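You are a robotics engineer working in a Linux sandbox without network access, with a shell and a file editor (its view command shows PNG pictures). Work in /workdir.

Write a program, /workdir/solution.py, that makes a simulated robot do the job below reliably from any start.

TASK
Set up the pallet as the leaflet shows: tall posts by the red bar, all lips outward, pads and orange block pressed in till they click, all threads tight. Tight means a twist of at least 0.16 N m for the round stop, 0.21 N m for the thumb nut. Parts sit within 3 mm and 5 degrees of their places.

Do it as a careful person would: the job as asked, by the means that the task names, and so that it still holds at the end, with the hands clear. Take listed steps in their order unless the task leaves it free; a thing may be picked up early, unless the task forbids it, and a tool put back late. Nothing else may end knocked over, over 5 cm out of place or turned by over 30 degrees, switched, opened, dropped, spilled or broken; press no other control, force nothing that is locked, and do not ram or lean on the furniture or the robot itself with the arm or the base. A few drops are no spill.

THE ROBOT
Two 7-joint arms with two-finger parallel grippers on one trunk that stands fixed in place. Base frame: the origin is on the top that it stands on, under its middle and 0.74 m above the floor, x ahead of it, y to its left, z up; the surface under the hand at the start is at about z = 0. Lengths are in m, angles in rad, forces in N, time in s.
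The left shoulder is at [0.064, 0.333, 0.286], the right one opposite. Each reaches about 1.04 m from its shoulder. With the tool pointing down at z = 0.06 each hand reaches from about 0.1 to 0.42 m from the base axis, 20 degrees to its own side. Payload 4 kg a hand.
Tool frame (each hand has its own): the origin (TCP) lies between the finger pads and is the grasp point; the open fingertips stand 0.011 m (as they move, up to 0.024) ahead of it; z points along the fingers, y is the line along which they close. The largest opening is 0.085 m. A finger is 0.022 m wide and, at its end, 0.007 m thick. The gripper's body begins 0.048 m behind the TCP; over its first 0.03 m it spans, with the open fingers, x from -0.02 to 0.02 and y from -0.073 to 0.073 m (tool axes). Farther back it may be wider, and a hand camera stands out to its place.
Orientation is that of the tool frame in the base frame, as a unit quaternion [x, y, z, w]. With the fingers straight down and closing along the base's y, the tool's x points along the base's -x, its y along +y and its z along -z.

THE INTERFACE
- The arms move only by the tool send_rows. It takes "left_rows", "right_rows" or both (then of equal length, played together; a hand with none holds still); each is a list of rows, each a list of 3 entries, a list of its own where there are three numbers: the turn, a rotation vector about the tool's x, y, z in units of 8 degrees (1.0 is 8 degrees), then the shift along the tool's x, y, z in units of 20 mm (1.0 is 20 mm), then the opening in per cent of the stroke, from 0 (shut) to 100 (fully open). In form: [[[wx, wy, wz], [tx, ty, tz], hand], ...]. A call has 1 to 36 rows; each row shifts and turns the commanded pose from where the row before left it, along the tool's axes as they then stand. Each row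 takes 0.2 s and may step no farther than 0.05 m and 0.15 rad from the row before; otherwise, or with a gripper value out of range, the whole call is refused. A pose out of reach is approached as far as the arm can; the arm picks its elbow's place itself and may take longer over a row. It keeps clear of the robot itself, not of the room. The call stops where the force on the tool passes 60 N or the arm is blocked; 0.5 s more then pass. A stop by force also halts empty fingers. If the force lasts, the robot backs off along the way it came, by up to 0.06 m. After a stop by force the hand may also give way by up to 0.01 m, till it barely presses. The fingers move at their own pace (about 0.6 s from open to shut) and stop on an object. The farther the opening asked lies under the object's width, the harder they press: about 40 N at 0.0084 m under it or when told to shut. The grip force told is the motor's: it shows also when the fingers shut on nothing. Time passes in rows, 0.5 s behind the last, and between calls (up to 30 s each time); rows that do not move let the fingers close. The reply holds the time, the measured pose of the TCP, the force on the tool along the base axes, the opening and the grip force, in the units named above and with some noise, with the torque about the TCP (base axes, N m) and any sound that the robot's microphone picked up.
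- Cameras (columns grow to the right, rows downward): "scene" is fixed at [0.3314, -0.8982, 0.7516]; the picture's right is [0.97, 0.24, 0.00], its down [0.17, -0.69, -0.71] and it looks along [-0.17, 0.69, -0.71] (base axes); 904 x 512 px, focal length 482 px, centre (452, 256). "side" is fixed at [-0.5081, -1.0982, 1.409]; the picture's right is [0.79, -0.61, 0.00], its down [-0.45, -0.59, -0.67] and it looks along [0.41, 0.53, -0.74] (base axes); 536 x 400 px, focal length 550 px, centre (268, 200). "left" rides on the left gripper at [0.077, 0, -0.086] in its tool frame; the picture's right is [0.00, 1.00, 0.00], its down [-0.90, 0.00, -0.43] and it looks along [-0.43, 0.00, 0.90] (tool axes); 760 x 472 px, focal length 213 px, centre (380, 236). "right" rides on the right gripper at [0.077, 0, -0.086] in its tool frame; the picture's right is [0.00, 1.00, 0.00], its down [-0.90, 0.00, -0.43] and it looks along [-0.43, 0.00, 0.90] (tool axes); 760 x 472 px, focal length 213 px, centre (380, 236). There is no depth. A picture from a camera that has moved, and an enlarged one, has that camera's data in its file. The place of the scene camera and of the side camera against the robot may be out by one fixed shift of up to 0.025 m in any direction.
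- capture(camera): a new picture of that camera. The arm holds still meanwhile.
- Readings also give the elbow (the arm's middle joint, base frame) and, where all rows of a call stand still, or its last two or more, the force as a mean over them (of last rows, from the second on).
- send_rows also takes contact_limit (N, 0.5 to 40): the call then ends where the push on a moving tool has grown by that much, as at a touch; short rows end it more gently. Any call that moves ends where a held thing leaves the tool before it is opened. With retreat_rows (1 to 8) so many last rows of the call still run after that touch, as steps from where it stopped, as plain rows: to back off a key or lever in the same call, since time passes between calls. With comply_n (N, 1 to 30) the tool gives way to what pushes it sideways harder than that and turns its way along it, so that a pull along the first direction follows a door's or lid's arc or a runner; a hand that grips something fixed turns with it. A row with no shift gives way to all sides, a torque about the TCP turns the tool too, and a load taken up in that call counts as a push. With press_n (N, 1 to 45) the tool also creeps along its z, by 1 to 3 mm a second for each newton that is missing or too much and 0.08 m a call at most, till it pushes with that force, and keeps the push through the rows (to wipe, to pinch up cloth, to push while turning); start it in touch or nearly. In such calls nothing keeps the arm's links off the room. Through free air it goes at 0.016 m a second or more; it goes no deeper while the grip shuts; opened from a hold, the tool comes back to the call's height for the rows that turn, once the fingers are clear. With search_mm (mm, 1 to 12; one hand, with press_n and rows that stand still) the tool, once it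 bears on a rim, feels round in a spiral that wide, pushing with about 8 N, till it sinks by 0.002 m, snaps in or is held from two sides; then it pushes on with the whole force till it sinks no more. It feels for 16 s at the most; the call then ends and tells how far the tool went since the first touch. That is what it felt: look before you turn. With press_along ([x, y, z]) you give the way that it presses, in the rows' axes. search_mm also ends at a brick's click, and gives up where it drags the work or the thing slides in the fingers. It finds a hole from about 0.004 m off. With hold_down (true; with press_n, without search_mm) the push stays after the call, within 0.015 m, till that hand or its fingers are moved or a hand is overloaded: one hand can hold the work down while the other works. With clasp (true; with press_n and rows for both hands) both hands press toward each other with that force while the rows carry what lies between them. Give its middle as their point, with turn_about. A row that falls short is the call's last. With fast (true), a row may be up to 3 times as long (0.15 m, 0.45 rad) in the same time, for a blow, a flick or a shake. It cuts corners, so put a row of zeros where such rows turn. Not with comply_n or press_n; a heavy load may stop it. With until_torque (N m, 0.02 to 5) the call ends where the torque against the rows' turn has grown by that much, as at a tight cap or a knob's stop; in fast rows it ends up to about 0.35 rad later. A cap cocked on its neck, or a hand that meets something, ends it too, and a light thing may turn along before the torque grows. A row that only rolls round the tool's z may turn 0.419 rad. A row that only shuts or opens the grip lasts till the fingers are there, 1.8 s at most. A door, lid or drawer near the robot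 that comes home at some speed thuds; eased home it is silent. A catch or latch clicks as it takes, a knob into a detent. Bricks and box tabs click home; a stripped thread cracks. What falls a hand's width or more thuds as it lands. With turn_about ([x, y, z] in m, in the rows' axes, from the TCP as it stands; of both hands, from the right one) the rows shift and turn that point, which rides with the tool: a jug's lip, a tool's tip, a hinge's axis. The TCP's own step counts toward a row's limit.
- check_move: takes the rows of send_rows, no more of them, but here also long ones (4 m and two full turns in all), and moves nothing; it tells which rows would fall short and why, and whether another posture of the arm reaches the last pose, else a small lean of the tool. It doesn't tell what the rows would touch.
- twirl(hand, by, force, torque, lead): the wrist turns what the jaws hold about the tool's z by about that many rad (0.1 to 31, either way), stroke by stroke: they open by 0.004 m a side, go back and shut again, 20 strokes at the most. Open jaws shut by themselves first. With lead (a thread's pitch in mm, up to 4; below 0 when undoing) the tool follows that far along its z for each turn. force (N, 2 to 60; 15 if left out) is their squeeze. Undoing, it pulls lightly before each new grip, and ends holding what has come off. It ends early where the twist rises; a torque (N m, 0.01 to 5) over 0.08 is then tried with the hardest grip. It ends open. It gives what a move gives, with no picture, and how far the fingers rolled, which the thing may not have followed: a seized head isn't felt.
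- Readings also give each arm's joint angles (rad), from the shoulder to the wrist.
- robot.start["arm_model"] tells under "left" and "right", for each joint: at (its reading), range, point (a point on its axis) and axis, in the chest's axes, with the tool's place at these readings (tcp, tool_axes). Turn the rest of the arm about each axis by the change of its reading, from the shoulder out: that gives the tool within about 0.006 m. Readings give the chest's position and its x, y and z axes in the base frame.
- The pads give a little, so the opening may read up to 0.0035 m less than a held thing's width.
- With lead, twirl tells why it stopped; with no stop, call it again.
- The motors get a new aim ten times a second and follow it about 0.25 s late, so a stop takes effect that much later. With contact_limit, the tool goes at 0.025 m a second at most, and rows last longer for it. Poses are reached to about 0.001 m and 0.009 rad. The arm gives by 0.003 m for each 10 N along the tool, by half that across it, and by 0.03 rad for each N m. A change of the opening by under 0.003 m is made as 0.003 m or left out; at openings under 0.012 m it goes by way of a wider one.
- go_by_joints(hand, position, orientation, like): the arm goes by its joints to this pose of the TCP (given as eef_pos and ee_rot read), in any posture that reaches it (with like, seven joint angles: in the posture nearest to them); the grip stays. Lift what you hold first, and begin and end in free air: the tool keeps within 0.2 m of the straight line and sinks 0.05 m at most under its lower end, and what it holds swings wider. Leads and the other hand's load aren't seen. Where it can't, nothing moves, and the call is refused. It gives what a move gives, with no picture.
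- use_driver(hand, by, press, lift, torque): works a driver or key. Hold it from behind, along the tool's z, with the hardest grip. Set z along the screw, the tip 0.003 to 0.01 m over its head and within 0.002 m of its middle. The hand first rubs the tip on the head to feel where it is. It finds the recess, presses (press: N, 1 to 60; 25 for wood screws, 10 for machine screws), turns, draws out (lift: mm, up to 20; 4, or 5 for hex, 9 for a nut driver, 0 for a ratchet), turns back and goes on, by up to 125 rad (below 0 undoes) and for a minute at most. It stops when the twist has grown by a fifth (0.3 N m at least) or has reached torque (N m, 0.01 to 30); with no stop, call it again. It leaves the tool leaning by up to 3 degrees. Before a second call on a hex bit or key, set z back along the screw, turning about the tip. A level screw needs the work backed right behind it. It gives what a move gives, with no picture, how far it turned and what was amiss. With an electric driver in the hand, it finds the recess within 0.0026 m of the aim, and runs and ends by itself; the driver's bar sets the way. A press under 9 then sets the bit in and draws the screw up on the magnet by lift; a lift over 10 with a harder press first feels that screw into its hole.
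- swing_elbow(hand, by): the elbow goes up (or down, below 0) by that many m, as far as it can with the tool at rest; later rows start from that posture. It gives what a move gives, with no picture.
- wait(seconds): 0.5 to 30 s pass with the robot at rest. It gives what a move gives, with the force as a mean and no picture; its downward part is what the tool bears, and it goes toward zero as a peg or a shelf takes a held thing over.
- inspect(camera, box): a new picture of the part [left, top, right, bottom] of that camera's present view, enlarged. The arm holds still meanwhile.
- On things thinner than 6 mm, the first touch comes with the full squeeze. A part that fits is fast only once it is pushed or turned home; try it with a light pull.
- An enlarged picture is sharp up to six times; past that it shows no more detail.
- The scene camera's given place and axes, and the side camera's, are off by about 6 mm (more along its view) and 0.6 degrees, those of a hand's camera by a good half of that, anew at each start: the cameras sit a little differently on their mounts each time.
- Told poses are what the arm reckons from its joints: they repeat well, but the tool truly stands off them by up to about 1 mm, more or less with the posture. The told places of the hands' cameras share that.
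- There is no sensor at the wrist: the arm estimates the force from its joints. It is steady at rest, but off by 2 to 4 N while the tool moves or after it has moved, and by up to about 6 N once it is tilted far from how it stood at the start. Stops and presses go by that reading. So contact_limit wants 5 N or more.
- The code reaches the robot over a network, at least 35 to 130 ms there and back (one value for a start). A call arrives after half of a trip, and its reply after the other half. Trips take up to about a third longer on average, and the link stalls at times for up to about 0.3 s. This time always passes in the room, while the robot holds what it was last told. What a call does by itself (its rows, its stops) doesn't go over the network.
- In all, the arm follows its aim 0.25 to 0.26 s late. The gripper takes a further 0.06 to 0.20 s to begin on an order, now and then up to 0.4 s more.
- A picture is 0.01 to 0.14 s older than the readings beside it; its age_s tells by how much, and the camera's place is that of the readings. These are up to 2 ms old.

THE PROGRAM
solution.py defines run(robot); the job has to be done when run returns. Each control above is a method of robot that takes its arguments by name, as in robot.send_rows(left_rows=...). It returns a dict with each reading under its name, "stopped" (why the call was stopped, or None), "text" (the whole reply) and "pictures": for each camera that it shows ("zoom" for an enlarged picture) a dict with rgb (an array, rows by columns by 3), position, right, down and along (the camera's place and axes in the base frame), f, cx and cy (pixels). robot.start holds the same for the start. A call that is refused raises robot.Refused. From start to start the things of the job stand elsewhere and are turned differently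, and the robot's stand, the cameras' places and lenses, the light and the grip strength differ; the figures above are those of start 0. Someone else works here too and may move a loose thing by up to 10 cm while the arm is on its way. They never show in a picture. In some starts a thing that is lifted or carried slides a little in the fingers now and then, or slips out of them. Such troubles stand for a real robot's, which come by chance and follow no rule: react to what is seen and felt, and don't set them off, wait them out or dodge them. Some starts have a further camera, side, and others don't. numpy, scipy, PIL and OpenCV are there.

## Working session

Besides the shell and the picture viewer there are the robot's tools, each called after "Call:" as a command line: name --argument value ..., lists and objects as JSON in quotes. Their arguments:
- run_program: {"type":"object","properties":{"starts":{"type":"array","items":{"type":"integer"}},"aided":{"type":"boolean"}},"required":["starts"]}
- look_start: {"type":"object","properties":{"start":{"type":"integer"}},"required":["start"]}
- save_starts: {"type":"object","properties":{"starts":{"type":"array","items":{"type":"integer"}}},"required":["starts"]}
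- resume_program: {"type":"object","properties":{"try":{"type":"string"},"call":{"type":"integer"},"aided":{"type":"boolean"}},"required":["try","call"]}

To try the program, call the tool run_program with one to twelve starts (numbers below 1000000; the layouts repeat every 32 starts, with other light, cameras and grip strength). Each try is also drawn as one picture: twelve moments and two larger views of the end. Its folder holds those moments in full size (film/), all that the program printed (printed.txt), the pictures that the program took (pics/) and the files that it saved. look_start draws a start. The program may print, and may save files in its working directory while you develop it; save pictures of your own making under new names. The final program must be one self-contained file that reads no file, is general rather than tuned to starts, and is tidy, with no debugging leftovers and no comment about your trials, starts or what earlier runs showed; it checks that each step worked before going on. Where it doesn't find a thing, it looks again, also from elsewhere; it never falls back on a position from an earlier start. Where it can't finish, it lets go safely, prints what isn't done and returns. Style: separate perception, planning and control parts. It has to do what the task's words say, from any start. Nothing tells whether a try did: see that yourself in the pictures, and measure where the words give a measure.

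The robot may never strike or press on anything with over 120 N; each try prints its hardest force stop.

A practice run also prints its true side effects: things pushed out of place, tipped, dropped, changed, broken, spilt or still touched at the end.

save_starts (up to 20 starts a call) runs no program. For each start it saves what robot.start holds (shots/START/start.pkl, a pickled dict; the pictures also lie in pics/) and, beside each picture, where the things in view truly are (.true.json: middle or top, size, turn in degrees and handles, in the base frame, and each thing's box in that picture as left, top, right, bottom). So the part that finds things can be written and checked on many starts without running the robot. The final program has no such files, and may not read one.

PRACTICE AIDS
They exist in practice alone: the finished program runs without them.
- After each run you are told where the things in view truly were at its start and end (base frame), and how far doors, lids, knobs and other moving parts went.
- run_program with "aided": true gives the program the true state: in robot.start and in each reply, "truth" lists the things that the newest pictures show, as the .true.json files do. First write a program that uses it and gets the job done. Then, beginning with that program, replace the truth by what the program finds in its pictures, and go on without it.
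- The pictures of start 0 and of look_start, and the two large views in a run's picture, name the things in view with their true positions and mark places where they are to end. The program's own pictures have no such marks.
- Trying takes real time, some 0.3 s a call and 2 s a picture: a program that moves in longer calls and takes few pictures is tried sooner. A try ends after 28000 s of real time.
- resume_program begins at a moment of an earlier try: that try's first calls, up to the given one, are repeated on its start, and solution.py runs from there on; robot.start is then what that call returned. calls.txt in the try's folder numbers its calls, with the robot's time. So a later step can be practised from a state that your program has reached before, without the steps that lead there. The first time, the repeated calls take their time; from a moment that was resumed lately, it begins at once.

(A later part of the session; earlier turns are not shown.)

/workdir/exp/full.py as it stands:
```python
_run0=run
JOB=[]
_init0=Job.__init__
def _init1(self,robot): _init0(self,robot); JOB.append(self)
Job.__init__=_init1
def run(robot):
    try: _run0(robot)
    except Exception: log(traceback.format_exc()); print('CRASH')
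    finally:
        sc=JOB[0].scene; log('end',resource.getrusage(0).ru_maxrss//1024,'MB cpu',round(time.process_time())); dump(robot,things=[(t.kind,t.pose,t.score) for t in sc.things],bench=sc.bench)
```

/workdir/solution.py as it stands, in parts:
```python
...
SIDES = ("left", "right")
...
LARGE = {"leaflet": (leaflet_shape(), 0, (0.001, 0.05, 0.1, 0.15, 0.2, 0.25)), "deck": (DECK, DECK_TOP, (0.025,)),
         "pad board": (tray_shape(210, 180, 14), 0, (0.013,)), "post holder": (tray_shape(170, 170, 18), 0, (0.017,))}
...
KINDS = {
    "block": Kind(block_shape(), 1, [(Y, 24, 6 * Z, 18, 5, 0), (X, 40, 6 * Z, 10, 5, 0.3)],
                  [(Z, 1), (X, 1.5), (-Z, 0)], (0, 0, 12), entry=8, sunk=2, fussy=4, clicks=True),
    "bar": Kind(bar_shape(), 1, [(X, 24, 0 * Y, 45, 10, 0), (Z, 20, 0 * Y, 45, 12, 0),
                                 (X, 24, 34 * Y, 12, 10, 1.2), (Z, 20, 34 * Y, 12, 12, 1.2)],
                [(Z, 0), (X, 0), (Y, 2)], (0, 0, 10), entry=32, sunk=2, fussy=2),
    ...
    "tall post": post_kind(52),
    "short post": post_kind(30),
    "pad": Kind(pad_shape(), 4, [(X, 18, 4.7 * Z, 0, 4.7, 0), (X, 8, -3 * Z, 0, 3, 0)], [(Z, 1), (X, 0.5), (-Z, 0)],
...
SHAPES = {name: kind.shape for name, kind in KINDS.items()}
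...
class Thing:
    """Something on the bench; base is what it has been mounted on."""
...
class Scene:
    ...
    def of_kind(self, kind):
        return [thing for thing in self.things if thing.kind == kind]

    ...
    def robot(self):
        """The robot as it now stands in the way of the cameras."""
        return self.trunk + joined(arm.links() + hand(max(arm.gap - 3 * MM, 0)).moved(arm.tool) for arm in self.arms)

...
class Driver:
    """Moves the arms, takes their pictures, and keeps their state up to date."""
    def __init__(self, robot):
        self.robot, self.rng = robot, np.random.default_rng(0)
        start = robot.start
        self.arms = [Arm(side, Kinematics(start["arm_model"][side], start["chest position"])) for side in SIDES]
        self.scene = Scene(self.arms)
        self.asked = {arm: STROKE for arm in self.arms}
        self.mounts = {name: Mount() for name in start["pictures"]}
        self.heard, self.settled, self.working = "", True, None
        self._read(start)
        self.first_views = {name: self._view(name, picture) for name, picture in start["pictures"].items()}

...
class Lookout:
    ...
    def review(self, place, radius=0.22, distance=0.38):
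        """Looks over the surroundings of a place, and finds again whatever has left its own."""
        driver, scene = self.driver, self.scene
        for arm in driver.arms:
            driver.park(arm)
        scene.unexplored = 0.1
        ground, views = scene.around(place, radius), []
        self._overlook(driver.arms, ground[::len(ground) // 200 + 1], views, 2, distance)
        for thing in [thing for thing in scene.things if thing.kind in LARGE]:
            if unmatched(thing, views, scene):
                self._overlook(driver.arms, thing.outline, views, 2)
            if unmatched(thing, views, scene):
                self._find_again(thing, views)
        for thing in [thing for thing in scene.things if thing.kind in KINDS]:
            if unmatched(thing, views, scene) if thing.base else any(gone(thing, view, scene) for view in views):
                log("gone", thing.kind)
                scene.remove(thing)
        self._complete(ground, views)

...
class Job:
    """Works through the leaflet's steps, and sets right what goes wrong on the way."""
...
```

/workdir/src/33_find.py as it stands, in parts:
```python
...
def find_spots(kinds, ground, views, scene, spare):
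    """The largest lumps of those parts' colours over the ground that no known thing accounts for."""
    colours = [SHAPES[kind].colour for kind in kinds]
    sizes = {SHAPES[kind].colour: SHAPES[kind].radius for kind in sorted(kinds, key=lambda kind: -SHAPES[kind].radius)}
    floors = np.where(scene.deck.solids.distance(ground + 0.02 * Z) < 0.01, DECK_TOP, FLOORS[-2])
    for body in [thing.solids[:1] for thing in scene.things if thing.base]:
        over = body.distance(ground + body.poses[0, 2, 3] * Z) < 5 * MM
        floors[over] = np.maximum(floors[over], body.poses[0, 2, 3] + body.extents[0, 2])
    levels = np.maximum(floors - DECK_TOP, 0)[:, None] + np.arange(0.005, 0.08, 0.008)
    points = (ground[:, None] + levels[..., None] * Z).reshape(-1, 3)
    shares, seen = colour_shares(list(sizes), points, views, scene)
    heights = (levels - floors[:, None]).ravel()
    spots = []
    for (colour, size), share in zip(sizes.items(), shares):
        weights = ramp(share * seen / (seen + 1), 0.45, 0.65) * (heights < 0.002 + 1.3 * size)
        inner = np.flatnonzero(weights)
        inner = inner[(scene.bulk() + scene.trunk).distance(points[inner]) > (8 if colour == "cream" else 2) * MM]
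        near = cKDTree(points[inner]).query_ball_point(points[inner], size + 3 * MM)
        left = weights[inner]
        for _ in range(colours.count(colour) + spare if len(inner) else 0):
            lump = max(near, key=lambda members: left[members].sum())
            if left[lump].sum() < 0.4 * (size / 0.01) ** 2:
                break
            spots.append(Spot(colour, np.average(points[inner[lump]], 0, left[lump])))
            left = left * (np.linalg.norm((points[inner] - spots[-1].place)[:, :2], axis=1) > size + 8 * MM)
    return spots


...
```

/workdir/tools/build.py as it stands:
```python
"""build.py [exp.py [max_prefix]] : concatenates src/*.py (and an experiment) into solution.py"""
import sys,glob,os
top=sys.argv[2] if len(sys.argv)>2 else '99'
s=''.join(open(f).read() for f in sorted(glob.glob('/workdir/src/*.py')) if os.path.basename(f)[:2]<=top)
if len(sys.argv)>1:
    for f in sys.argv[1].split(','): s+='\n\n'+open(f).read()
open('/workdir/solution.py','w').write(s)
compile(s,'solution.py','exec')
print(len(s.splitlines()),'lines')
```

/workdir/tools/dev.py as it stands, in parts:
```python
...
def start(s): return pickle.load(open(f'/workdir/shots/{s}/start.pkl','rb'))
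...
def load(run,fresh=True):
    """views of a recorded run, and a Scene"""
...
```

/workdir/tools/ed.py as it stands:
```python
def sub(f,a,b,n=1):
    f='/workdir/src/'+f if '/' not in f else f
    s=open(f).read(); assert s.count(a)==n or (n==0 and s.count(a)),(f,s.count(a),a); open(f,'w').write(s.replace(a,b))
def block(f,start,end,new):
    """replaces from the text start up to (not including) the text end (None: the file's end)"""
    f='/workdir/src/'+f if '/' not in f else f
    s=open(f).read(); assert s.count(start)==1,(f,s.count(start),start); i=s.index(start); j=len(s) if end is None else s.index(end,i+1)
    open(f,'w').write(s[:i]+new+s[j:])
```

```bash
cd /workdir && export PYTHONPATH=$PYTHONPATH:tools OMP_NUM_THREADS=1 && python3 - <<'EOF'
import pickle,glob,numpy as np
d=pickle.load(open('/workdir/runs/037_start71/rec.pkl','rb'))
mounts={}
for r in d['rec']: mounts[r['camera']]=r['mount'].tolist()
things=[(k,T.tolist()) for k,T,s in d['things'] if not (k=='short post' and T[0,3]>0.28)]
S=dict(arm_model=d['start']['arm_model'],chest=list(map(float,d['start']['chest position'])),things=things,bench=d['bench'].tolist(),mounts=mounts)
open('/workdir/exp/state71.py','w').write('STATE='+repr(S)+'\n')
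print({k:np.round(v,4) for k,v in mounts.items()})
EOF
cat > exp/res2.py <<'EOF'
_dinit=Driver.__init__
def _dinit1(self,robot):
    pics={c:robot.capture(camera=c) for c in SIDES}
    robot.start=dict(robot.wait(seconds=0.5),arm_model=STATE['arm_model'],pictures={c:pics[c]['pictures'][c] for c in SIDES}); robot.start['chest position']=STATE['chest']
    _dinit(self,robot)
Driver.__init__=_dinit1
def _survey1(self):
    sc=self.scene; sc.bench=np.array(STATE['bench']); sc.doubt=0.01; sc.unexplored=0
    for c in SIDES: self.driver.mounts[c].error=np.array(STATE['mounts'][c])
    sc.things=[Thing(k,(SHAPES[k] if k in SHAPES else LARGE[k][0]),np.array(T)) for k,T in STATE['things']]
    for t in sc.things:
        if t.kind in KINDS: t.base=sc.deck
    for t in sc.of_kind('pad'):
        t.base=min(sc.of_kind('tall post')+sc.of_kind('short post'),key=lambda p:np.linalg.norm((p.pose-t.pose)[:2,3]))
    self.lookout.review(np.array([0.295,-0.04,0.05]))
Job._survey=_survey1
EOF
python3 tools/build.py exp/dbg.py,exp/state71.py,exp/res2.py,exp/full.py; python3 -c "import ast;ast.parse(open('solution.py').read())"
```

```text
{'scene': array([[1., 0., 0., 0.],
       [0., 1., 0., 0.],
       [0., 0., 1., 0.],
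       [0., 0., 0., 1.]]), 'right': array([[ 1.0e+00, -5.4e-03, -2.1e-03,  1.5e-03],
       [ 5.4e-03,  1.0e+00, -3.7e-03, -1.1e-03],
       [ 2.1e-03,  3.7e-03,  1.0e+00,  9.0e-04],
       [ 0.0e+00,  0.0e+00,  0.0e+00,  1.0e+00]]), 'left': array([[ 1.0e+00,  7.3e-03, -1.5e-03,  1.1e-03],
       [-7.3e-03,  1.0e+00,  1.0e-04,  1.9e-03],
       [ 1.5e-03, -1.0e-04,  1.0e+00, -2.4e-03],
       [ 0.0e+00,  0.0e+00,  0.0e+00,  1.0e+00]]), 'side': array([[1., 0., 0., 0.],
       [0., 1., 0., 0.],
       [0., 0., 1., 0.],
       [0., 0., 0., 1.]])}
2789 lines
```

Call:
resume_program --try "037_start71" --call 932

```text
start 71: the program ran to its end; ended at 2016 s after 126 calls; force stops 0; side effects: none; picture: runs/038_start71/film.png
truly, at the start (base frame, m): pallet deck middle [0.229, -0.004, 0.03], turned -76.0 degrees; tall post middle [0.35, 0.51, 0.019], turned -6.0 degrees; tall post middle [0.483, 0.32, 0.019], turned -78.0 degrees; short post middle [0.149, 0.416, 0.019], turned -105.0 degrees; short post middle [0.277, 0.287, 0.037], turned -81.0 degrees; end bar middle [0.32, -0.233, 0.024], turned -90.0 degrees; rest pad middle [0.167, -0.253, 0.009], turned -1.0 degrees; rest pad middle [0.228, -0.28, 0.015], turned -90.0 degrees; rest pad middle [0.14, -0.349, 0.009], turned -52.0 degrees; rest pad middle [0.184, -0.345, 0.009], turned -136.0 degrees; data block middle [0.308, -0.423, 0.01], turned 172.0 degrees; round stop middle [0.278, -0.477, 0.018], turned -111.0 degrees; thumb nut middle [0.405, -0.429, 0.009], turned -31.0 degrees; thumb nut middle [0.189, -0.436, 0.009], turned -19.0 degrees; bushes bin middle [0.663, -0.46, 0.363], turned -90.0 degrees; leaflet middle [0.515, 0.001, 0.133], turned -96.0 degrees
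truly, at the end (base frame, m): pallet deck middle [0.229, -0.004, 0.03], turned -75.0 degrees; tall post middle [0.265, 0.076, 0.056], turned -75.0 degrees; tall post middle [0.157, 0.047, 0.056], turned 105.0 degrees; short post middle [0.188, -0.069, 0.045], turned 105.0 degrees; short post middle [0.301, -0.039, 0.05], turned -75.0 degrees; end bar middle [0.196, 0.12, 0.036], turned 105.0 degrees; rest pad middle [0.16, 0.048, 0.08], turned -23.0 degrees; rest pad middle [0.191, -0.068, 0.058], turned -177.0 degrees; rest pad middle [0.301, -0.039, 0.063], turned -42.0 degrees; rest pad middle [0.262, 0.075, 0.08], turned -114.0 degrees; data block middle [0.227, 0.004, 0.028], turned -75.0 degrees; round stop middle [0.258, -0.112, 0.056], turned 42.0 degrees; thumb nut middle [0.169, 0.112, 0.054], turned 117.0 degrees; thumb nut middle [0.223, 0.127, 0.054], turned 159.0 degrees; bushes bin middle [0.663, -0.46, 0.363], turned -90.0 degrees; dowels bin middle [0.663, 0.46, 0.363], turned -90.0 degrees
Stopped: not found: pad.
Not mounted: short post, pad.
```

```bash
cd /workdir && grep -v "hop\|from \|there?" runs/038_start71/log.txt | cut -c1-220 | head -70
```

```text
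1851s/599 spots [('cream', [292, -40, 57])]
1863s/605    flips short post [0.41, 0.32, 0.34, 0.37]
1863s/608    flips short post [0.57, 0.84, 0.47, 0.58]
1863s/608 found short post 0.84 [298.2 -38.5  31.6][-11.5   0.1 -75. ] [4, 5, 6]
1881s/613 spots []
1895s/622 spots []
1912s/631 spots []
1942s/644 spots []
1959s/655 spots []
1985s/668 spots []
2010s/681 Traceback (most recent call last):
  File "solution.py", line 2729, in run
    work()
    ~~~~^^
  File "solution.py", line 2611, in do
    self._survey()
    ~~~~~~~~~~~~^^
  File "solution.py", line 2776, in _survey1
    self.lookout.review(np.array([0.295,-0.04,0.05]))
    ~~~~~~~~~~~~~~~~~~~^^^^^^^^^^^^^^^^^^^^^^^^^^^^^^
  File "solution.py", line 2196, in review
    self._complete(ground, views)
    ~~~~~~~~~~~~~~^^^^^^^^^^^^^^^
  File "solution.py", line 2146, in _complete
    raise Trouble(f"not found: {', '.join(scene.missing())}")
<run_path>.Trouble: not found: pad

2016s/683 end 299 MB cpu 28
```

```bash
cd /workdir && export PYTHONPATH=$PYTHONPATH:tools OMP_NUM_THREADS=1 && python3 - <<'EOF'
from ed import *
sub('33_find.py','for thing in scene.things if thing.base]:\n        over','for thing in scene.things if thing.kind in KINDS]:\n        over')
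EOF
python3 tools/build.py exp/dbg.py,exp/state71.py,exp/res2.py,exp/full.py; python3 -c "import ast;ast.parse(open('solution.py').read())"; cat src/42_grasp.py
```

```text
2789 lines


SLACK_MM, FINGER_DEPTH_MM = 10, 38
BACK_OFF, HANDS_OFF, RISE, DUMP_HEIGHT, SHOVE = 0.05, 0.1, 0.065, 0.15, 0.05


@dataclass
class Grasps:
    """Poses of the tool in a part's frame, with the width between the fingers (mm) and how poor the hold is."""
    poses: np.ndarray
    widths: np.ndarray
    costs: np.ndarray

    def __getitem__(self, which):
        return Grasps(self.poses[which], self.widths[which], self.costs[which])


def tip_places(contact, body, wider, axes, floors, offset):
    """The best places for the fingertips (mm) on the contact points, for each way of keeping off the floors.

    The fingers keep off the points of the body that are wider than the pinch.
    """
    reach = np.abs(contact).max() + 14
    tips = ground_grid((offset - 14, -reach), (offset + 14.1, reach), 1 + (reach > 30)).reshape(-1, 3)[:, [0, 2, 1]]
    local = (body @ axes)[None] - tips[:, None]
    tips = tips[~((np.abs(local[..., 0]) < 22) & (local[..., 2] < -FINGER_DEPTH_MM)).any(1)]
    local = (wider @ axes)[None] - tips[:, None]
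    tips = tips[~((np.abs(local[..., 0]) < 12.3) & (local[..., 2] < 1.3)).any(1)]
    if not len(tips):
        return []
    local = (contact @ axes)[None] - tips[:, None]
    inside = np.minimum(11 - np.abs(local[..., 0]), -local[..., 2])
    cover, bite = ramp(inside, 0, 3), inside.max(1)
    middle = cover @ contact / np.maximum(cover.sum(1), 1e-6)[:, None]
    costs = (3 * ramp(bite, 7, 1.5) ** 2 + (1 - cover.sum(1) / cover.sum(1).max(initial=1e-6)) ** 2
             + np.abs(middle[:, 0]) / 25 + np.where(bite < 2.5, np.inf, 0))
    ends = np.stack([(tips + side * 11 * X) @ axes.T for side in (1, -1)])
    clear = [level - (ends @ normal).max(0) for normal, level in floors if normal @ axes[:, 2] > 0.45]
    limits = [np.all([room >= need for room, need in zip(clear, needs)], 0)
              for needs in itertools.product((-np.inf, -2, 2.3), repeat=len(clear))]
    limits += [np.where(inside > 0, -local[..., 2], 0).max(1) <= depth for depth in (7.1, 16)]
    aimed = costs + (0.2 if offset else 0.01) * np.abs(tips[:, 0] - offset)
    chosen = {np.where(fits, aimed, np.inf).argmin() for fits in limits if np.isfinite(costs[fits]).any()}
    return [(tips[k] @ axes.T, costs[k]) for k in sorted(chosen)]


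@functools.cache
def grasps_for(name):
    """A part's grasps: each of its pinches, come at from all round the closing axis."""
    kind, found = KINDS[name], []
    for axis, width, middle, breadth, height, extra in kind.pinches:
        pinch = pose(middle * MM, frame(X if abs(axis[2]) else Z, axis))
        contact = np.array([(u, 0, v) for u in np.linspace(-breadth, breadth, 2 * int(breadth / 3) + 1)
                            for v in np.linspace(-height, height, 15)])
        skin = apply(inverse(pinch), kind.shape.solids.skin(4 * MM)) / MM
        body, wider = (np.unique(np.round(points * (1, 0, 1), 1), axis=0)
                       for points in (skin, skin[np.abs(skin[:, 1]) > width / 2 + 1]))
        floors = [(normal, (body @ normal).max()) for normal in (X, -X, Z, -Z)]
        if kind.shape.corners[:, 2].min() < -MM < MM < middle[2]:
            floors.append((-Z, middle[2]))
        for step in range(24 if kind.shape.folds == 1 or middle[1] else 13):
            axes = rot(step * np.pi / 12 * Y) @ DOWN
            for offset in (0, 0.36 * max(breadth, 11), -0.36 * max(breadth, 11))[:1 if step % 6 else 3]:
                for tip, cost in tip_places(contact, body, wider, axes, floors, offset):
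                    tool = pinch @ pose(tip * MM - fingertip(width * MM) * axes[:, 2], axes)
                    found += [(either, width, cost + extra) for either in (tool, tool @ turn(Z, np.pi))]
    return Grasps(*map(np.array, zip(*found)))


def set_down(name, place):
    """The poses in which a part can be left at a place on the bench, and how shaky each is."""
    shape, options = SHAPES[name], []
    for up, shaky in KINDS[name].rests:
        axes = frame(up, np.eye(3)[np.abs(up).argmin()]).T
        for yaw in circle(8 if shape.folds or not up[2] else 1):
            R = rot(yaw * Z) @ axes
            options.append((pose(place - R @ shape.middle * (1, 1, 0) - (shape.corners @ R[2]).min() * Z, R), shaky))
    return options


def free_places(scene, thing, count):
    """Roomy places on the bench, in easy reach, the best first."""
    ground = scene.ground(0.02, 0.09)
    room = (scene.bulk(thing) + scene.trunk).distance(ground + 0.012 * Z, 0.11)
    reach = np.array([np.linalg.norm((ground - arm.kinematics.shoulder)[:, :2], axis=1) for arm in scene.arms])
    far_back = ramp(apply(inverse(scene.bench), ground)[:, 0], 0.1, 0.3)
    worth = (20 * room - 4 * np.abs(reach - 0.45).min(0) - ramp(np.abs(reach - 0.46).max(0), 0.15, 0.3)
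             - np.linalg.norm(ground - thing.middle, axis=1) - 3 * far_back)
    worth[room < min(thing.shape.radius + 0.02, 0.05)] = -np.inf
    places = []
    while len(places) < count and np.isfinite(worth.max()):
        places.append(ground[worth.argmax()])
        away = np.linalg.norm(ground - places[-1], axis=1)
        worth = np.where(away < 0.07, -np.inf, worth - 0.5 * ramp(away, 0.3, 0))
    return places


@dataclass
class Reach:
    """How an arm gets at a part: the tool's pose there, and its postures when drawn back and when raised."""
    arm: Arm
    tool: np.ndarray
    drawn_back: np.ndarray
    raised: np.ndarray


class Station:
    """A pose that a part may have on its way, and what it costs each arm to hold it there with each grasp."""

    def __init__(self, spaces, shape, T, grasps, cost=0.0, fussy=0.5, drop=0.0, rise=RISE, rough=False):
        self.spaces, self.pose, self.grasps, self.cost, self.rise = spaces, T, grasps, cost, rise
        tools = (T @ shape.twins(12 if rough else 24) if shape else T[None])[:, None] @ grasps.poses
        self.tools, costs = tools, np.full((len(spaces),) + tools.shape[:2], np.inf)
        self.falls = np.zeros(tools.shape[:2])
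        lean = np.arccos(np.clip(-tools[..., 2, 2], -1, 1))
        awkward = 0.8 * lean + fussy * (lean / 0.8) ** 2 + 1.5 * ramp(lean, 0.8, 1.05)
        for width in np.unique(grasps.widths).tolist():
            where = np.nonzero((lean < 1.06) & (grasps.widths == width))
            skin = hand_skin(width + SLACK_MM, 0.011 if rough else 0.005, width)
            lift = np.maximum(1.7 * MM - apply(tools[where], skin[ConvexHull(skin).vertices])[..., 2].min(1), 0)
            tools[where], self.falls[where] = shifted(tools[where], lift[:, None] * Z), lift
            where, lift = tuple(index[lift <= drop] for index in where), lift[lift <= drop]
            for space, total in zip(spaces, costs):
                _, own = space.postures(tools[where], False, SWIVELS[:3] if rough else SWIVELS)
                room = np.zeros(len(own))
                room[np.isfinite(own)] = space.hand_room(tools[where][np.isfinite(own)], skin, floor=False)
                cramped = np.where(room > 1.2 * MM, 2 * ramp(room, 6 * MM, MM) ** 2, np.inf)
                total[where] = own + cramped + 0.4 * lift / MM + awkward[where]
        self.options = costs

    @property
    def costs(self):
        return self.options.min(1)

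    @property
    def costs_to_take(self):
        return np.where(self.falls > 0.3 * MM, np.inf, self.options).min(1)

    def reach(self, arm, grasp):
        """Checks the best way for that arm and grasp in full; strikes it out and gives None if it fails."""
        space, width = self.spaces[arm], int(self.grasps.widths[grasp])
        twin = self.options[arm, :, grasp].argmin()
        tool = self.tools[twin, grasp]
        back = tool @ pose(np.linspace(0, -BACK_OFF, 7)[:, None] * Z)
        up = shifted(tool, np.linspace(0, self.rise, 9)[:, None] * Z)
        if (space.hand_room(back, hand_skin(width + SLACK_MM, 0.004), floor=False).min() > MM
                and space.hand_room(up, hand_skin(width, 0.004), floor=False).min() > MM):
            for swivel in SWIVELS:
                (q,), (cost,) = space.postures(tool[None], swivels=(swivel,))
                ways = [space.glide(q, line[::2]) if cost < 2.5 else [] for line in (back, up)]
                if [len(way) for way in ways] == [4, 5]:
                    return Reach(space.arm, tool, ways[0][-1], ways[1][-1])
        self.options[arm, twin, grasp] = np.inf
        return None

    def easiest(self):
        """The best reach of all that bears checking, or None."""
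        while np.isfinite(self.costs.min(initial=np.inf)):
            reach = self.reach(*np.unravel_index((self.costs + self.grasps.costs).argmin(), self.costs.shape))
            if reach:
                return reach
        return None


REGRASP, HANDOVER = 4.0, 3.0


@dataclass
class Handover:
    """How a part goes from hand to hand in the air: each arm's reach at it, and the grasp of the second."""
    giver: Reach
    taker: Reach
    grasp: Grasps


def hands_apart(first, second):
    """How far two hands keep from each other while one comes to its grasp on a part and the other leaves its own."""
    rooms = []
    for still, moving in ((first, second), (second, first)):
        width = int(moving.widths[0])
        way = moving.poses[0] @ pose(np.array([0, -0.012, -0.03])[:, None] * Z)
        solids = hand(still.widths[0] * MM).moved(still.poses[0])
        rooms.append(solids.distance(apply(way, hand_skin(width + SLACK_MM, 0.005, width))).min())
    return min(rooms)


class Meeting:
    """A station in the air: held by its stem, the part goes over into a grasp of the other hand that suits the goal."""

    def __init__(self, goal, kind, grasps):
        self.goal, self.shape, self.grasps = goal, kind.shape, grasps
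        self.onward = goal.costs[::-1] + goal.grasps.costs
        self.costs = np.where(grasps.widths == kind.stem, HANDOVER + self.onward.min(1, keepdims=True), np.inf)

    def reach(self, arm, grasp):
        """Finds the handover from that arm and grasp; strikes them out and gives None if there is none."""
        held, spaces = self.grasps[[grasp]], [self.goal.spaces[arm], self.goal.spaces[1 - arm]]
        for k in np.argsort(self.onward[arm])[:min(np.isfinite(self.onward[arm]).sum(), 16)]:
            wanted = self.goal.grasps[[k]]
            taken = max((replace(wanted, poses=twin @ wanted.poses) for twin in self.shape.twins(4)),
                        key=functools.partial(hands_apart, held))
            if hands_apart(held, taken) > 2.5 * MM and self.goal.reach(1 - arm, k):
                reaches = self._place(spaces, (held, taken))
                if reaches:
                    return Handover(*reaches, taken)
        self.costs[arm, grasp] = np.inf
        return None

    @staticmethod
    def _place(spaces, grasps):
        """Where over the bench both arms can hold the part at ease: the reach of each."""
        rng, count = np.random.default_rng(0), 2000
        poses = pose(rng.uniform((0.2, -0.2, 0.13), (0.5, 0.2, 0.3), (count, 3)),
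                     Rotation.from_quat(rng.normal(size=(count, 4))).as_matrix())
        poses = poses[(np.abs(apply(inverse(spaces[0].bench), poses[:, :3, 3])[:, :2]) < BENCH - 0.08).all(1)]
        tools = [poses @ grasp.poses[0] for grasp in grasps]
        postures, costs = zip(*(space.postures(own, swivels=SWIVELS[:5]) for space, own in zip(spaces, tools)))
        total = sum(costs) + 4 * poses[:, 2, 3] + sum(ramp(own[:, 2, 2], -0.3, 0.7) for own in tools)
        for k in np.argsort(total)[:min(np.isfinite(total).sum(), 40)]:
            lines = [own[k] @ pose(np.linspace(0, -HANDS_OFF, 6)[:, None] * Z) for own in tools]
            ways = [space.glide(q[k], line) if space.hand_room(line, hand_skin(40, 0.012)).min() > 0.025 else []
                    for space, q, line in zip(spaces, postures, lines)]
            first, second = (replace(space.arm, q=q[k]).links() for space, q in zip(spaces, postures))
            if [len(way) for way in ways] == [6, 6] and first.distance(second.skin(0.03)).min() > 0.05:
                return [Reach(space.arm, line[0], way[-1], way[0]) for space, line, way in zip(spaces, lines, ways)]
        return None


class Route:
    """Plans how a part gets to its seat: straight, by way of the other hand, or set down and taken anew."""

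    def __init__(self, scene, thing, seat, shunned=()):
        """Without a seat, the part is only to be cleared out of the way."""
        self.scene, self.thing, self.seat = scene, thing, seat
        self.kind, self.grasps = KINDS[thing.kind], grasps_for(thing.kind)
        self.spaces = [scene.space(arm, thing, parked=True) for arm in scene.arms]
        self.places, self.stations, self.values, self.next = free_places(scene, thing, 12), [], np.zeros(0), None
        self.ends = []
        if seat is not None:
            goal = self._goal(self.grasps)
            self.ends = [goal, Meeting(goal, self.kind, self.grasps)]
        self.start = Station(self.spaces, thing.shape, thing.pose, self.grasps, drop=0.4 * MM)
        for arm, tool in shunned:
            if np.linalg.norm(tool[:3, 3] - thing.middle) < 0.06:
                self.start.options[scene.arms.index(arm)] += 3 * ramp(angle_between(self.start.tools, tool), 1.0, 0.2)

    def _goal(self, grasps):
        rise = RISE + self.kind.entry * MM / 2
        return Station(self.spaces, self.thing.shape, self.seat, grasps, fussy=self.kind.fussy, rise=rise)

    def _station(self, T, shaky, grasps):
        drop = 5 * MM if shaky < 1 else MM
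        return Station(self.spaces, self.thing.shape, T, grasps, shaky + REGRASP, drop=drop, rough=True)

    def _widen(self, count):
        """Takes more places to set the part down into account, and finds what remains to be done from each."""
        self.stations += [self._station(T, shaky, self.grasps) for place in self.places[:count]
                       for T, shaky in set_down(self.thing.kind, place)]
        self.places = self.places[count:]
        self.values = np.array([np.inf if self.ends else station.cost for station in self.stations])
        for _ in range(3 if self.ends else 0):
            onward = self._onward().min(0) + self.grasps.costs
            self.values = np.array([station.cost + (station.costs_to_take + onward).min() for station in self.stations])

    def _onward(self):
        """For each station and each end: the cost of bringing the part there with each arm and grasp, and on."""
        costs = [station.costs + value for station, value in zip(self.stations, self.values)]
        return np.reshape(costs + [end.costs for end in self.ends], (-1,) + self.start.costs.shape)

    def first_leg(self):
        """How to pick the part up: the reach, the grasp, and the cost of the whole route; None if there is none."""
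        for count, good in ((0, 1.7 * REGRASP), (3, 3.2 * REGRASP), (4, 6 * REGRASP), (5, np.inf)):
            self._widen(count)
            for _ in range(300):
                totals = self._onward() + self.start.costs + self.grasps.costs
                if not totals.min(initial=np.inf) < good:
                    break
                k, arm, grasp = np.unravel_index(totals.argmin(), totals.shape)
                pick, self.next = self.start.reach(arm, grasp), (self.stations + self.ends)[k]
                if pick and self.next.reach(arm, grasp):
                    log("plan", pick.arm.side, eul(self.next.pose) if self.next in self.stations else type(self.next).__name__, "cost", totals.min().round(1), "grasp", eul(self.grasps.poses[grasp]), self.grasps.costs[grasp].round(1), "pick", self.start.costs[arm, grasp].round(1))
                    return pick, self.grasps[[grasp]], totals.min()
        return None

    def second_leg(self, arm, held):
        """Where to take the part as it is now held: the reach or the handover, and whether that is at the seat."""
        index = self.scene.arms.index(arm)

        def choices():
            if self.next in self.ends:
                yield self._goal(held), True
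                yield Meeting(self.ends[0], self.kind, held), False
            for count in (0 if self.stations else 3, 9):
                self._widen(count)
                costs = [min(value, 99) + station.costs[index].min() - 99 * (station is self.next)
                         for station, value in zip(self.stations, self.values)]
                for k in np.argsort(costs):
                    yield self._station(self.stations[k].pose, self.stations[k].cost - REGRASP, held), False

        for station, is_seat in choices():
            while np.isfinite(station.costs[index, 0]):
                reach = station.reach(index, 0)
                if reach:
                    return reach, is_seat
        return None, False


def plan_turning(scene, thing, seat):
    """How to screw a part down from above: the arm, its posture, the tool on the seated part, and the stroke."""
    kind, step, best = KINDS[thing.kind], np.pi / 12, (0, None)
    width, top = kind.pinches[0][1], kind.top[2] * MM
    level = top - min(0.68 * top, 0.022) + fingertip(width * MM)
    tools = seat @ pose(level * Z, rot(-circle(24)[:, None] * Z) @ DOWN)
    for arm in scene.arms:
        space = scene.space(arm, thing, parked=True)
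        skin = hand_skin(width + 16, 0.004, width)
        room = np.min([space.hand_room(shifted(tools, height * Z), skin) for height in (0, 0.015, 0.035)], 0)
        postures, costs = space.postures(tools)
        for first in np.flatnonzero(np.isfinite(costs)):
            arc = (first + np.arange(13)) % 24
            arc = arc[:np.append(room[arc] > 2.5 * MM, False).argmin()]
            way = space.glide(postures[first], tools[arc])
            stroke = min((len(way) - 2) * step, 2.5, 2.5 - abs(way[-1][6]) + len(way) * step) if way else 0
            raised = space.glide(postures[first], shifted(tools[first], np.array([0.03, 0.06])[:, None] * Z))
            worth = stroke - 0.4 * costs[first] - 0.2 * abs(way[len(way) // 2][6]) + 2 if stroke > 0.4 else 0
            if worth > best[0] and len(raised) == 2:
                best = worth, (arm, raised[-1], tools[first], stroke)
    return best[1]


def plan_dump(scene, arm, thing):
    """A posture with the hand straight down, well over a free place."""
    places = np.reshape(free_places(scene, thing, 5), (-1, 1, 3))
    tools = pose(places + DUMP_HEIGHT * Z, rot(circle(8)[:, None] * Z) @ DOWN).reshape(-1, 4, 4)
    space = scene.space(arm, thing, parked=True)
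    postures, costs = space.postures(tools)
    room = space.hand_room(shifted(tools, (0.04 - DUMP_HEIGHT) * Z), hand_skin(85, 0.01), floor=False)
    costs += np.arange(len(tools)) / 16 + np.where(room > 0.01, 0, np.inf)
    return postures[costs.argmin()] if np.isfinite(costs).any() else None


def plan_push(scene, thing):
    """How to press on a part's top with the shut fingers."""
    upright = thing.shape.twin_near(thing.pose, scene.deck.pose) if thing.shape.flips else thing.pose
    top, tip = KINDS[thing.kind].top, pose(fingertip(0) * Z, DOWN)
    poses = [pose((top + offset * X) * MM) @ turn(Y, lean) @ turn(Z, angle) @ tip
             for offset in (0, 4, -4) for lean in (0, 0.25, -0.25) for angle in circle(4 if thing.shape.folds else 1)]
    pushes = Grasps(np.array(poses), np.zeros(len(poses), int), np.zeros(len(poses)))
    return Station([scene.space(arm, thing, parked=True) for arm in scene.arms], thing.shape, upright, pushes).easiest()


def shoves(body, way):
    """Poses of the shut fingers from which they meet the points of a body as they go that way."""
    axes = frame(Z, np.cross(Z, way))
    local, tips, costs = body @ axes, [], []
    low, high = local.min(0), local.max(0)
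    asides, heights = np.linspace(low[1], high[1], 9)[1:-1], np.arange(low[2], high[2] - 3 * MM, 3 * MM)
    for aside, height in itertools.product(asides, heights):
        met = local[(np.abs(local[:, 1] - aside) < 5 * MM) & (local[:, 2] > height + 2 * MM), 0]
        if len(met):
            tips.append(axes @ (met.min() - 0.018, aside, height + fingertip(0)))
            costs.append(60 * abs(aside - local[:, 1].mean()) + 60 * height)
    tools = pose(np.reshape(tips, (-1, 1, 3)), axes @ rot(circle(4)[:, None] * Z) @ DOWN).reshape(-1, 4, 4)
    return Grasps(tools, np.zeros(len(tools), int), np.repeat(costs, 4))


def plan_shove(scene, thing):
    """How to shove a part out of a tight place: the reach where that begins, and the way; None if there is none."""
    others, skin = scene.bulk(thing) + scene.trunk, hand_skin(0, 0.005)
    body, halo = (thing.solids.grown(by).skin(4 * MM) for by in (0, 0.025))
    body, halo = (points[points[:, 2] > thing.corners[:, 2].min() + 3 * MM] for points in (body, halo))
    spaces = [scene.space(arm, thing, parked=True) for arm in scene.arms]
    for way in sorted(ring(SHOVE, 0, 24), key=lambda way: (others.distance(halo + way) < 0).mean()):
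        steps = np.linspace(0, way, 7)[:, None]
        rooms = others.distance(body + steps).min(1)
        inside = (BENCH - np.abs(apply(inverse(scene.bench), thing.middle + 3 * steps)[..., :2])).min((1, 2))
        if rooms.min() > min(rooms[0], 0) - MM and inside[-1] > min(inside[0], 0.03):
            starts = shoves(body, way)
            starts = starts[thing.solids.distance(apply(starts.poses, skin)).min(1) > 2 * MM]
            starts = starts[others.distance(apply(shifted(starts.poses, steps), skin)).min((0, 2)) > 1.5 * MM]
            reach = Station(spaces, None, np.eye(4), starts).easiest()
            if reach:
                return reach, way
    return None


def next_leg(scene, kind, seat, shunned):
    """What to move next for a seat, its route and the first leg of that.

    That is the part of that kind that is easiest to mount, or else one that is in the way.
    If none of these can be picked up, there is no route.
    """
    loose = scene.loose()
    seated = SHAPES[kind].solids.moved(seat).skin(5 * MM)
    way_in = np.concatenate([seated + height * Z for height in (0, 0.015, 0.03)])
    blocking = [thing for thing in loose if thing.solids.distance(way_in).min() < 2 * MM][:1]
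    wanted = [thing for thing in blocking or loose if thing.kind == kind]
    legs = []
    for thing in wanted:
        route = Route(scene, thing, seat, shunned)
        legs.append((thing, route, route.first_leg()))
        if legs[-1][2] and legs[-1][2][2] < 0.7 * REGRASP:
            break
    if any(leg for _, _, leg in legs):
        return min(legs, key=lambda item: item[2][2] if item[2] else np.inf)
    needed = np.concatenate([way_in] + [thing.solids.skin(5 * MM) for thing in blocking + wanted])
    gaps = {thing: thing.solids.distance(needed).min() for thing in loose if thing not in wanted}
    for thing in sorted(gaps, key=gaps.get):
        route = Route(scene, thing, None, shunned) if gaps[thing] < 0.035 else None
        leg = route and route.first_leg()
        if leg:
            return thing, route, leg
    return (blocking + wanted)[0], None, None
```

Call:
resume_program --try "037_start71" --call 932

```text
start 71: the program ran to its end; ended at 2071 s after 148 calls; force stops 0; side effects: none; picture: runs/039_start71/film.png
truly, at the start (base frame, m): pallet deck middle [0.229, -0.004, 0.03], turned -76.0 degrees; tall post middle [0.35, 0.51, 0.019], turned -6.0 degrees; tall post middle [0.483, 0.32, 0.019], turned -78.0 degrees; short post middle [0.149, 0.416, 0.019], turned -105.0 degrees; short post middle [0.277, 0.287, 0.037], turned -81.0 degrees; end bar middle [0.32, -0.233, 0.024], turned -90.0 degrees; rest pad middle [0.167, -0.253, 0.009], turned -1.0 degrees; rest pad middle [0.228, -0.28, 0.015], turned -90.0 degrees; rest pad middle [0.14, -0.349, 0.009], turned -52.0 degrees; rest pad middle [0.184, -0.345, 0.009], turned -136.0 degrees; data block middle [0.308, -0.423, 0.01], turned 172.0 degrees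; round stop middle [0.278, -0.477, 0.018], turned -111.0 degrees; thumb nut middle [0.405, -0.429, 0.009], turned -31.0 degrees; thumb nut middle [0.189, -0.436, 0.009], turned -19.0 degrees; bushes bin middle [0.663, -0.46, 0.363], turned -90.0 degrees; leaflet middle [0.515, 0.001, 0.133], turned -96.0 degrees
truly, at the end (base frame, m): pallet deck middle [0.229, -0.004, 0.03], turned -75.0 degrees; tall post middle [0.265, 0.076, 0.056], turned -75.0 degrees; tall post middle [0.157, 0.047, 0.056], turned 105.0 degrees; short post middle [0.188, -0.069, 0.045], turned 105.0 degrees; short post middle [0.296, -0.04, 0.045], turned -75.0 degrees; end bar middle [0.196, 0.12, 0.036], turned 105.0 degrees; rest pad middle [0.16, 0.048, 0.08], turned -23.0 degrees; rest pad middle [0.191, -0.068, 0.058], turned -177.0 degrees; rest pad middle [0.293, -0.041, 0.058], turned -41.0 degrees; rest pad middle [0.262, 0.075, 0.08], turned -114.0 degrees; data block middle [0.227, 0.004, 0.028], turned -75.0 degrees; round stop middle [0.258, -0.112, 0.056], turned 42.0 degrees; thumb nut middle [0.169, 0.112, 0.054], turned 117.0 degrees; thumb nut middle [0.223, 0.127, 0.054], turned 159.0 degrees; bushes bin middle [0.663, -0.46, 0.363], turned -90.0 degrees; dowels bin middle [0.663, 0.46, 0.363], turned -90.0 degrees
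The pallet is set up.
```

```bash
cd /workdir && grep -v "hop\|from \|there?\|flips" runs/039_start71/log.txt | cut -c1-220 | head -70
```

```text
1851s/7 spots [('cream', [295, -37, 59])]
1863s/16 found short post 0.44 [279.4 -42.9  51.1][ 85.7   1.4 103.6] [4, 5, 6]
1882s/23 spots [('cream', [294, -40, 56]), ('cream', [239, -78, 50])]
1896s/35 found short post 0.79 [297.9 -38.5  31.6][-11.7  -0.1 -75. ] [9, 11, 13]
1896s/39 found short post 0.2 [253.3 -75.5  63.6][-50.3 -31.6 -58.1] [10, 12, 14]
1923s/52 spots [('blue', [303, -37, 70])]
1937s/59 found pad 0.92 [300.6 -37.7  62.5][11.3  3.4 90.2] [23, 24, 25]
1937s/59 ===== short post
1937s/60 plan left Station cost 0.3 grasp [ 0.   0.  35.4][180.   0.  90.] 0.1 pick 0.2
1948s/63 confirm short post 0.86 27 [ 1.5 -1.7 -0.5 -3.3  0.5 -1.5]
1952s/64 descent None [ 0.3 -0.3  1.  -1.1 -3.3  0. ] [ 1.6 -0.1  0.9]
1955s/65 gripped short post 34.0 [ 1.78  1.28 -0.32] 33.1
1959s/67 in hand 0.83 28 [ 0.2  0.6  0.1  3.4  9.2 -0.3] 34.0
1963s/70 in hand 0.84 29 [-0.  -0.4  0.1  0.2  1.6  0. ] 34.0
1963s/71 locate deck 0.9 30 [-0.4  0.2  0.3  0.1 -0.7 -0.4]
1966s/72   firm 0.8 0.0 slid 0.81 [-0.1 -0.4 -0.4]
1966s/72 in hand 0.8 31 [-0.1  0.3  0.1  1.  -1.9  3.7] 34.0
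1966s/73 locate deck 0.88 31 [ 0.4 -0.   0.1  0.1 -0.3 -0.2]
1970s/75 press 7 {} off [-0.6 -0.2  0.3] [ 2.06 -0.03  0.36]  None
1972s/76 press 7 {} off [-0.4 -0.3 -0.4] [0.96 3.45 5.29]  None
1974s/78 press 7 {} off [-0.4 -0.3 -0.3] [0.65 3.77 6.03]  None
1979s/80 locate deck 0.88 32 [-0.4  0.2  0.   0.1 -0.  -0.1]
1979s/80 on seat short post 0.72 32 [ 0.  -0.3  0.2 -9.5  1.   7.4]
1979s/80 ===== pad
1979s/108 shove None
1979s/108 TROUBLE pad the pad is not where it was
2018s/121 spots [('blue', [293, -42, 63])]
2032s/127 found pad 0.89 [292.4 -41.8  56.8][ -0.   -0.  -85.5] [38, 39, 40]
2032s/128 locate deck 0.89 41 [ 0.9 -0.4  0.2 -0.6 -0.7  1.8]
2032s/128 locate post 0.88 [ 0.4 -0.5  0.   0.   0.2 -3.2]
2032s/128 on seat pad 0.81 41 [  -0.1   -0.1    0.     0.5   -0.5 -174.7]
2044s/132 push 8 [-0.9 -0.4 -0.7] [1.47 1.28 5.61] 
2046s/134 push 22 [-0.8 -0.6 -0.8] [-0.5   5.19 21.23] 
2049s/136 push 35 [-0.7 -0.6 -0.9] [-2.71  7.47 34.17] 
2051s/137 locate deck 0.88 42 [-0.8  0.6  0.1 -0.  -0.2 -2. ]
2051s/137 locate post 0.75 [-0.1 -0.2 -0.  -1.6  0.   2.5]
2051s/137 on seat pad 0.8 42 [-0.   0.1  0.8 -1.6 -0.5 -0.3]
2067s/144 spots []
2071s/145 end 315 MB cpu 50
```

```bash
cd /workdir && export PYTHONPATH=$PYTHONPATH:tools OMP_NUM_THREADS=1 && python3 tools/build.py exp/dbg.py,exp/full.py && python3 -c "import ast;ast.parse(open('solution.py').read())"
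```

```text
2768 lines
```

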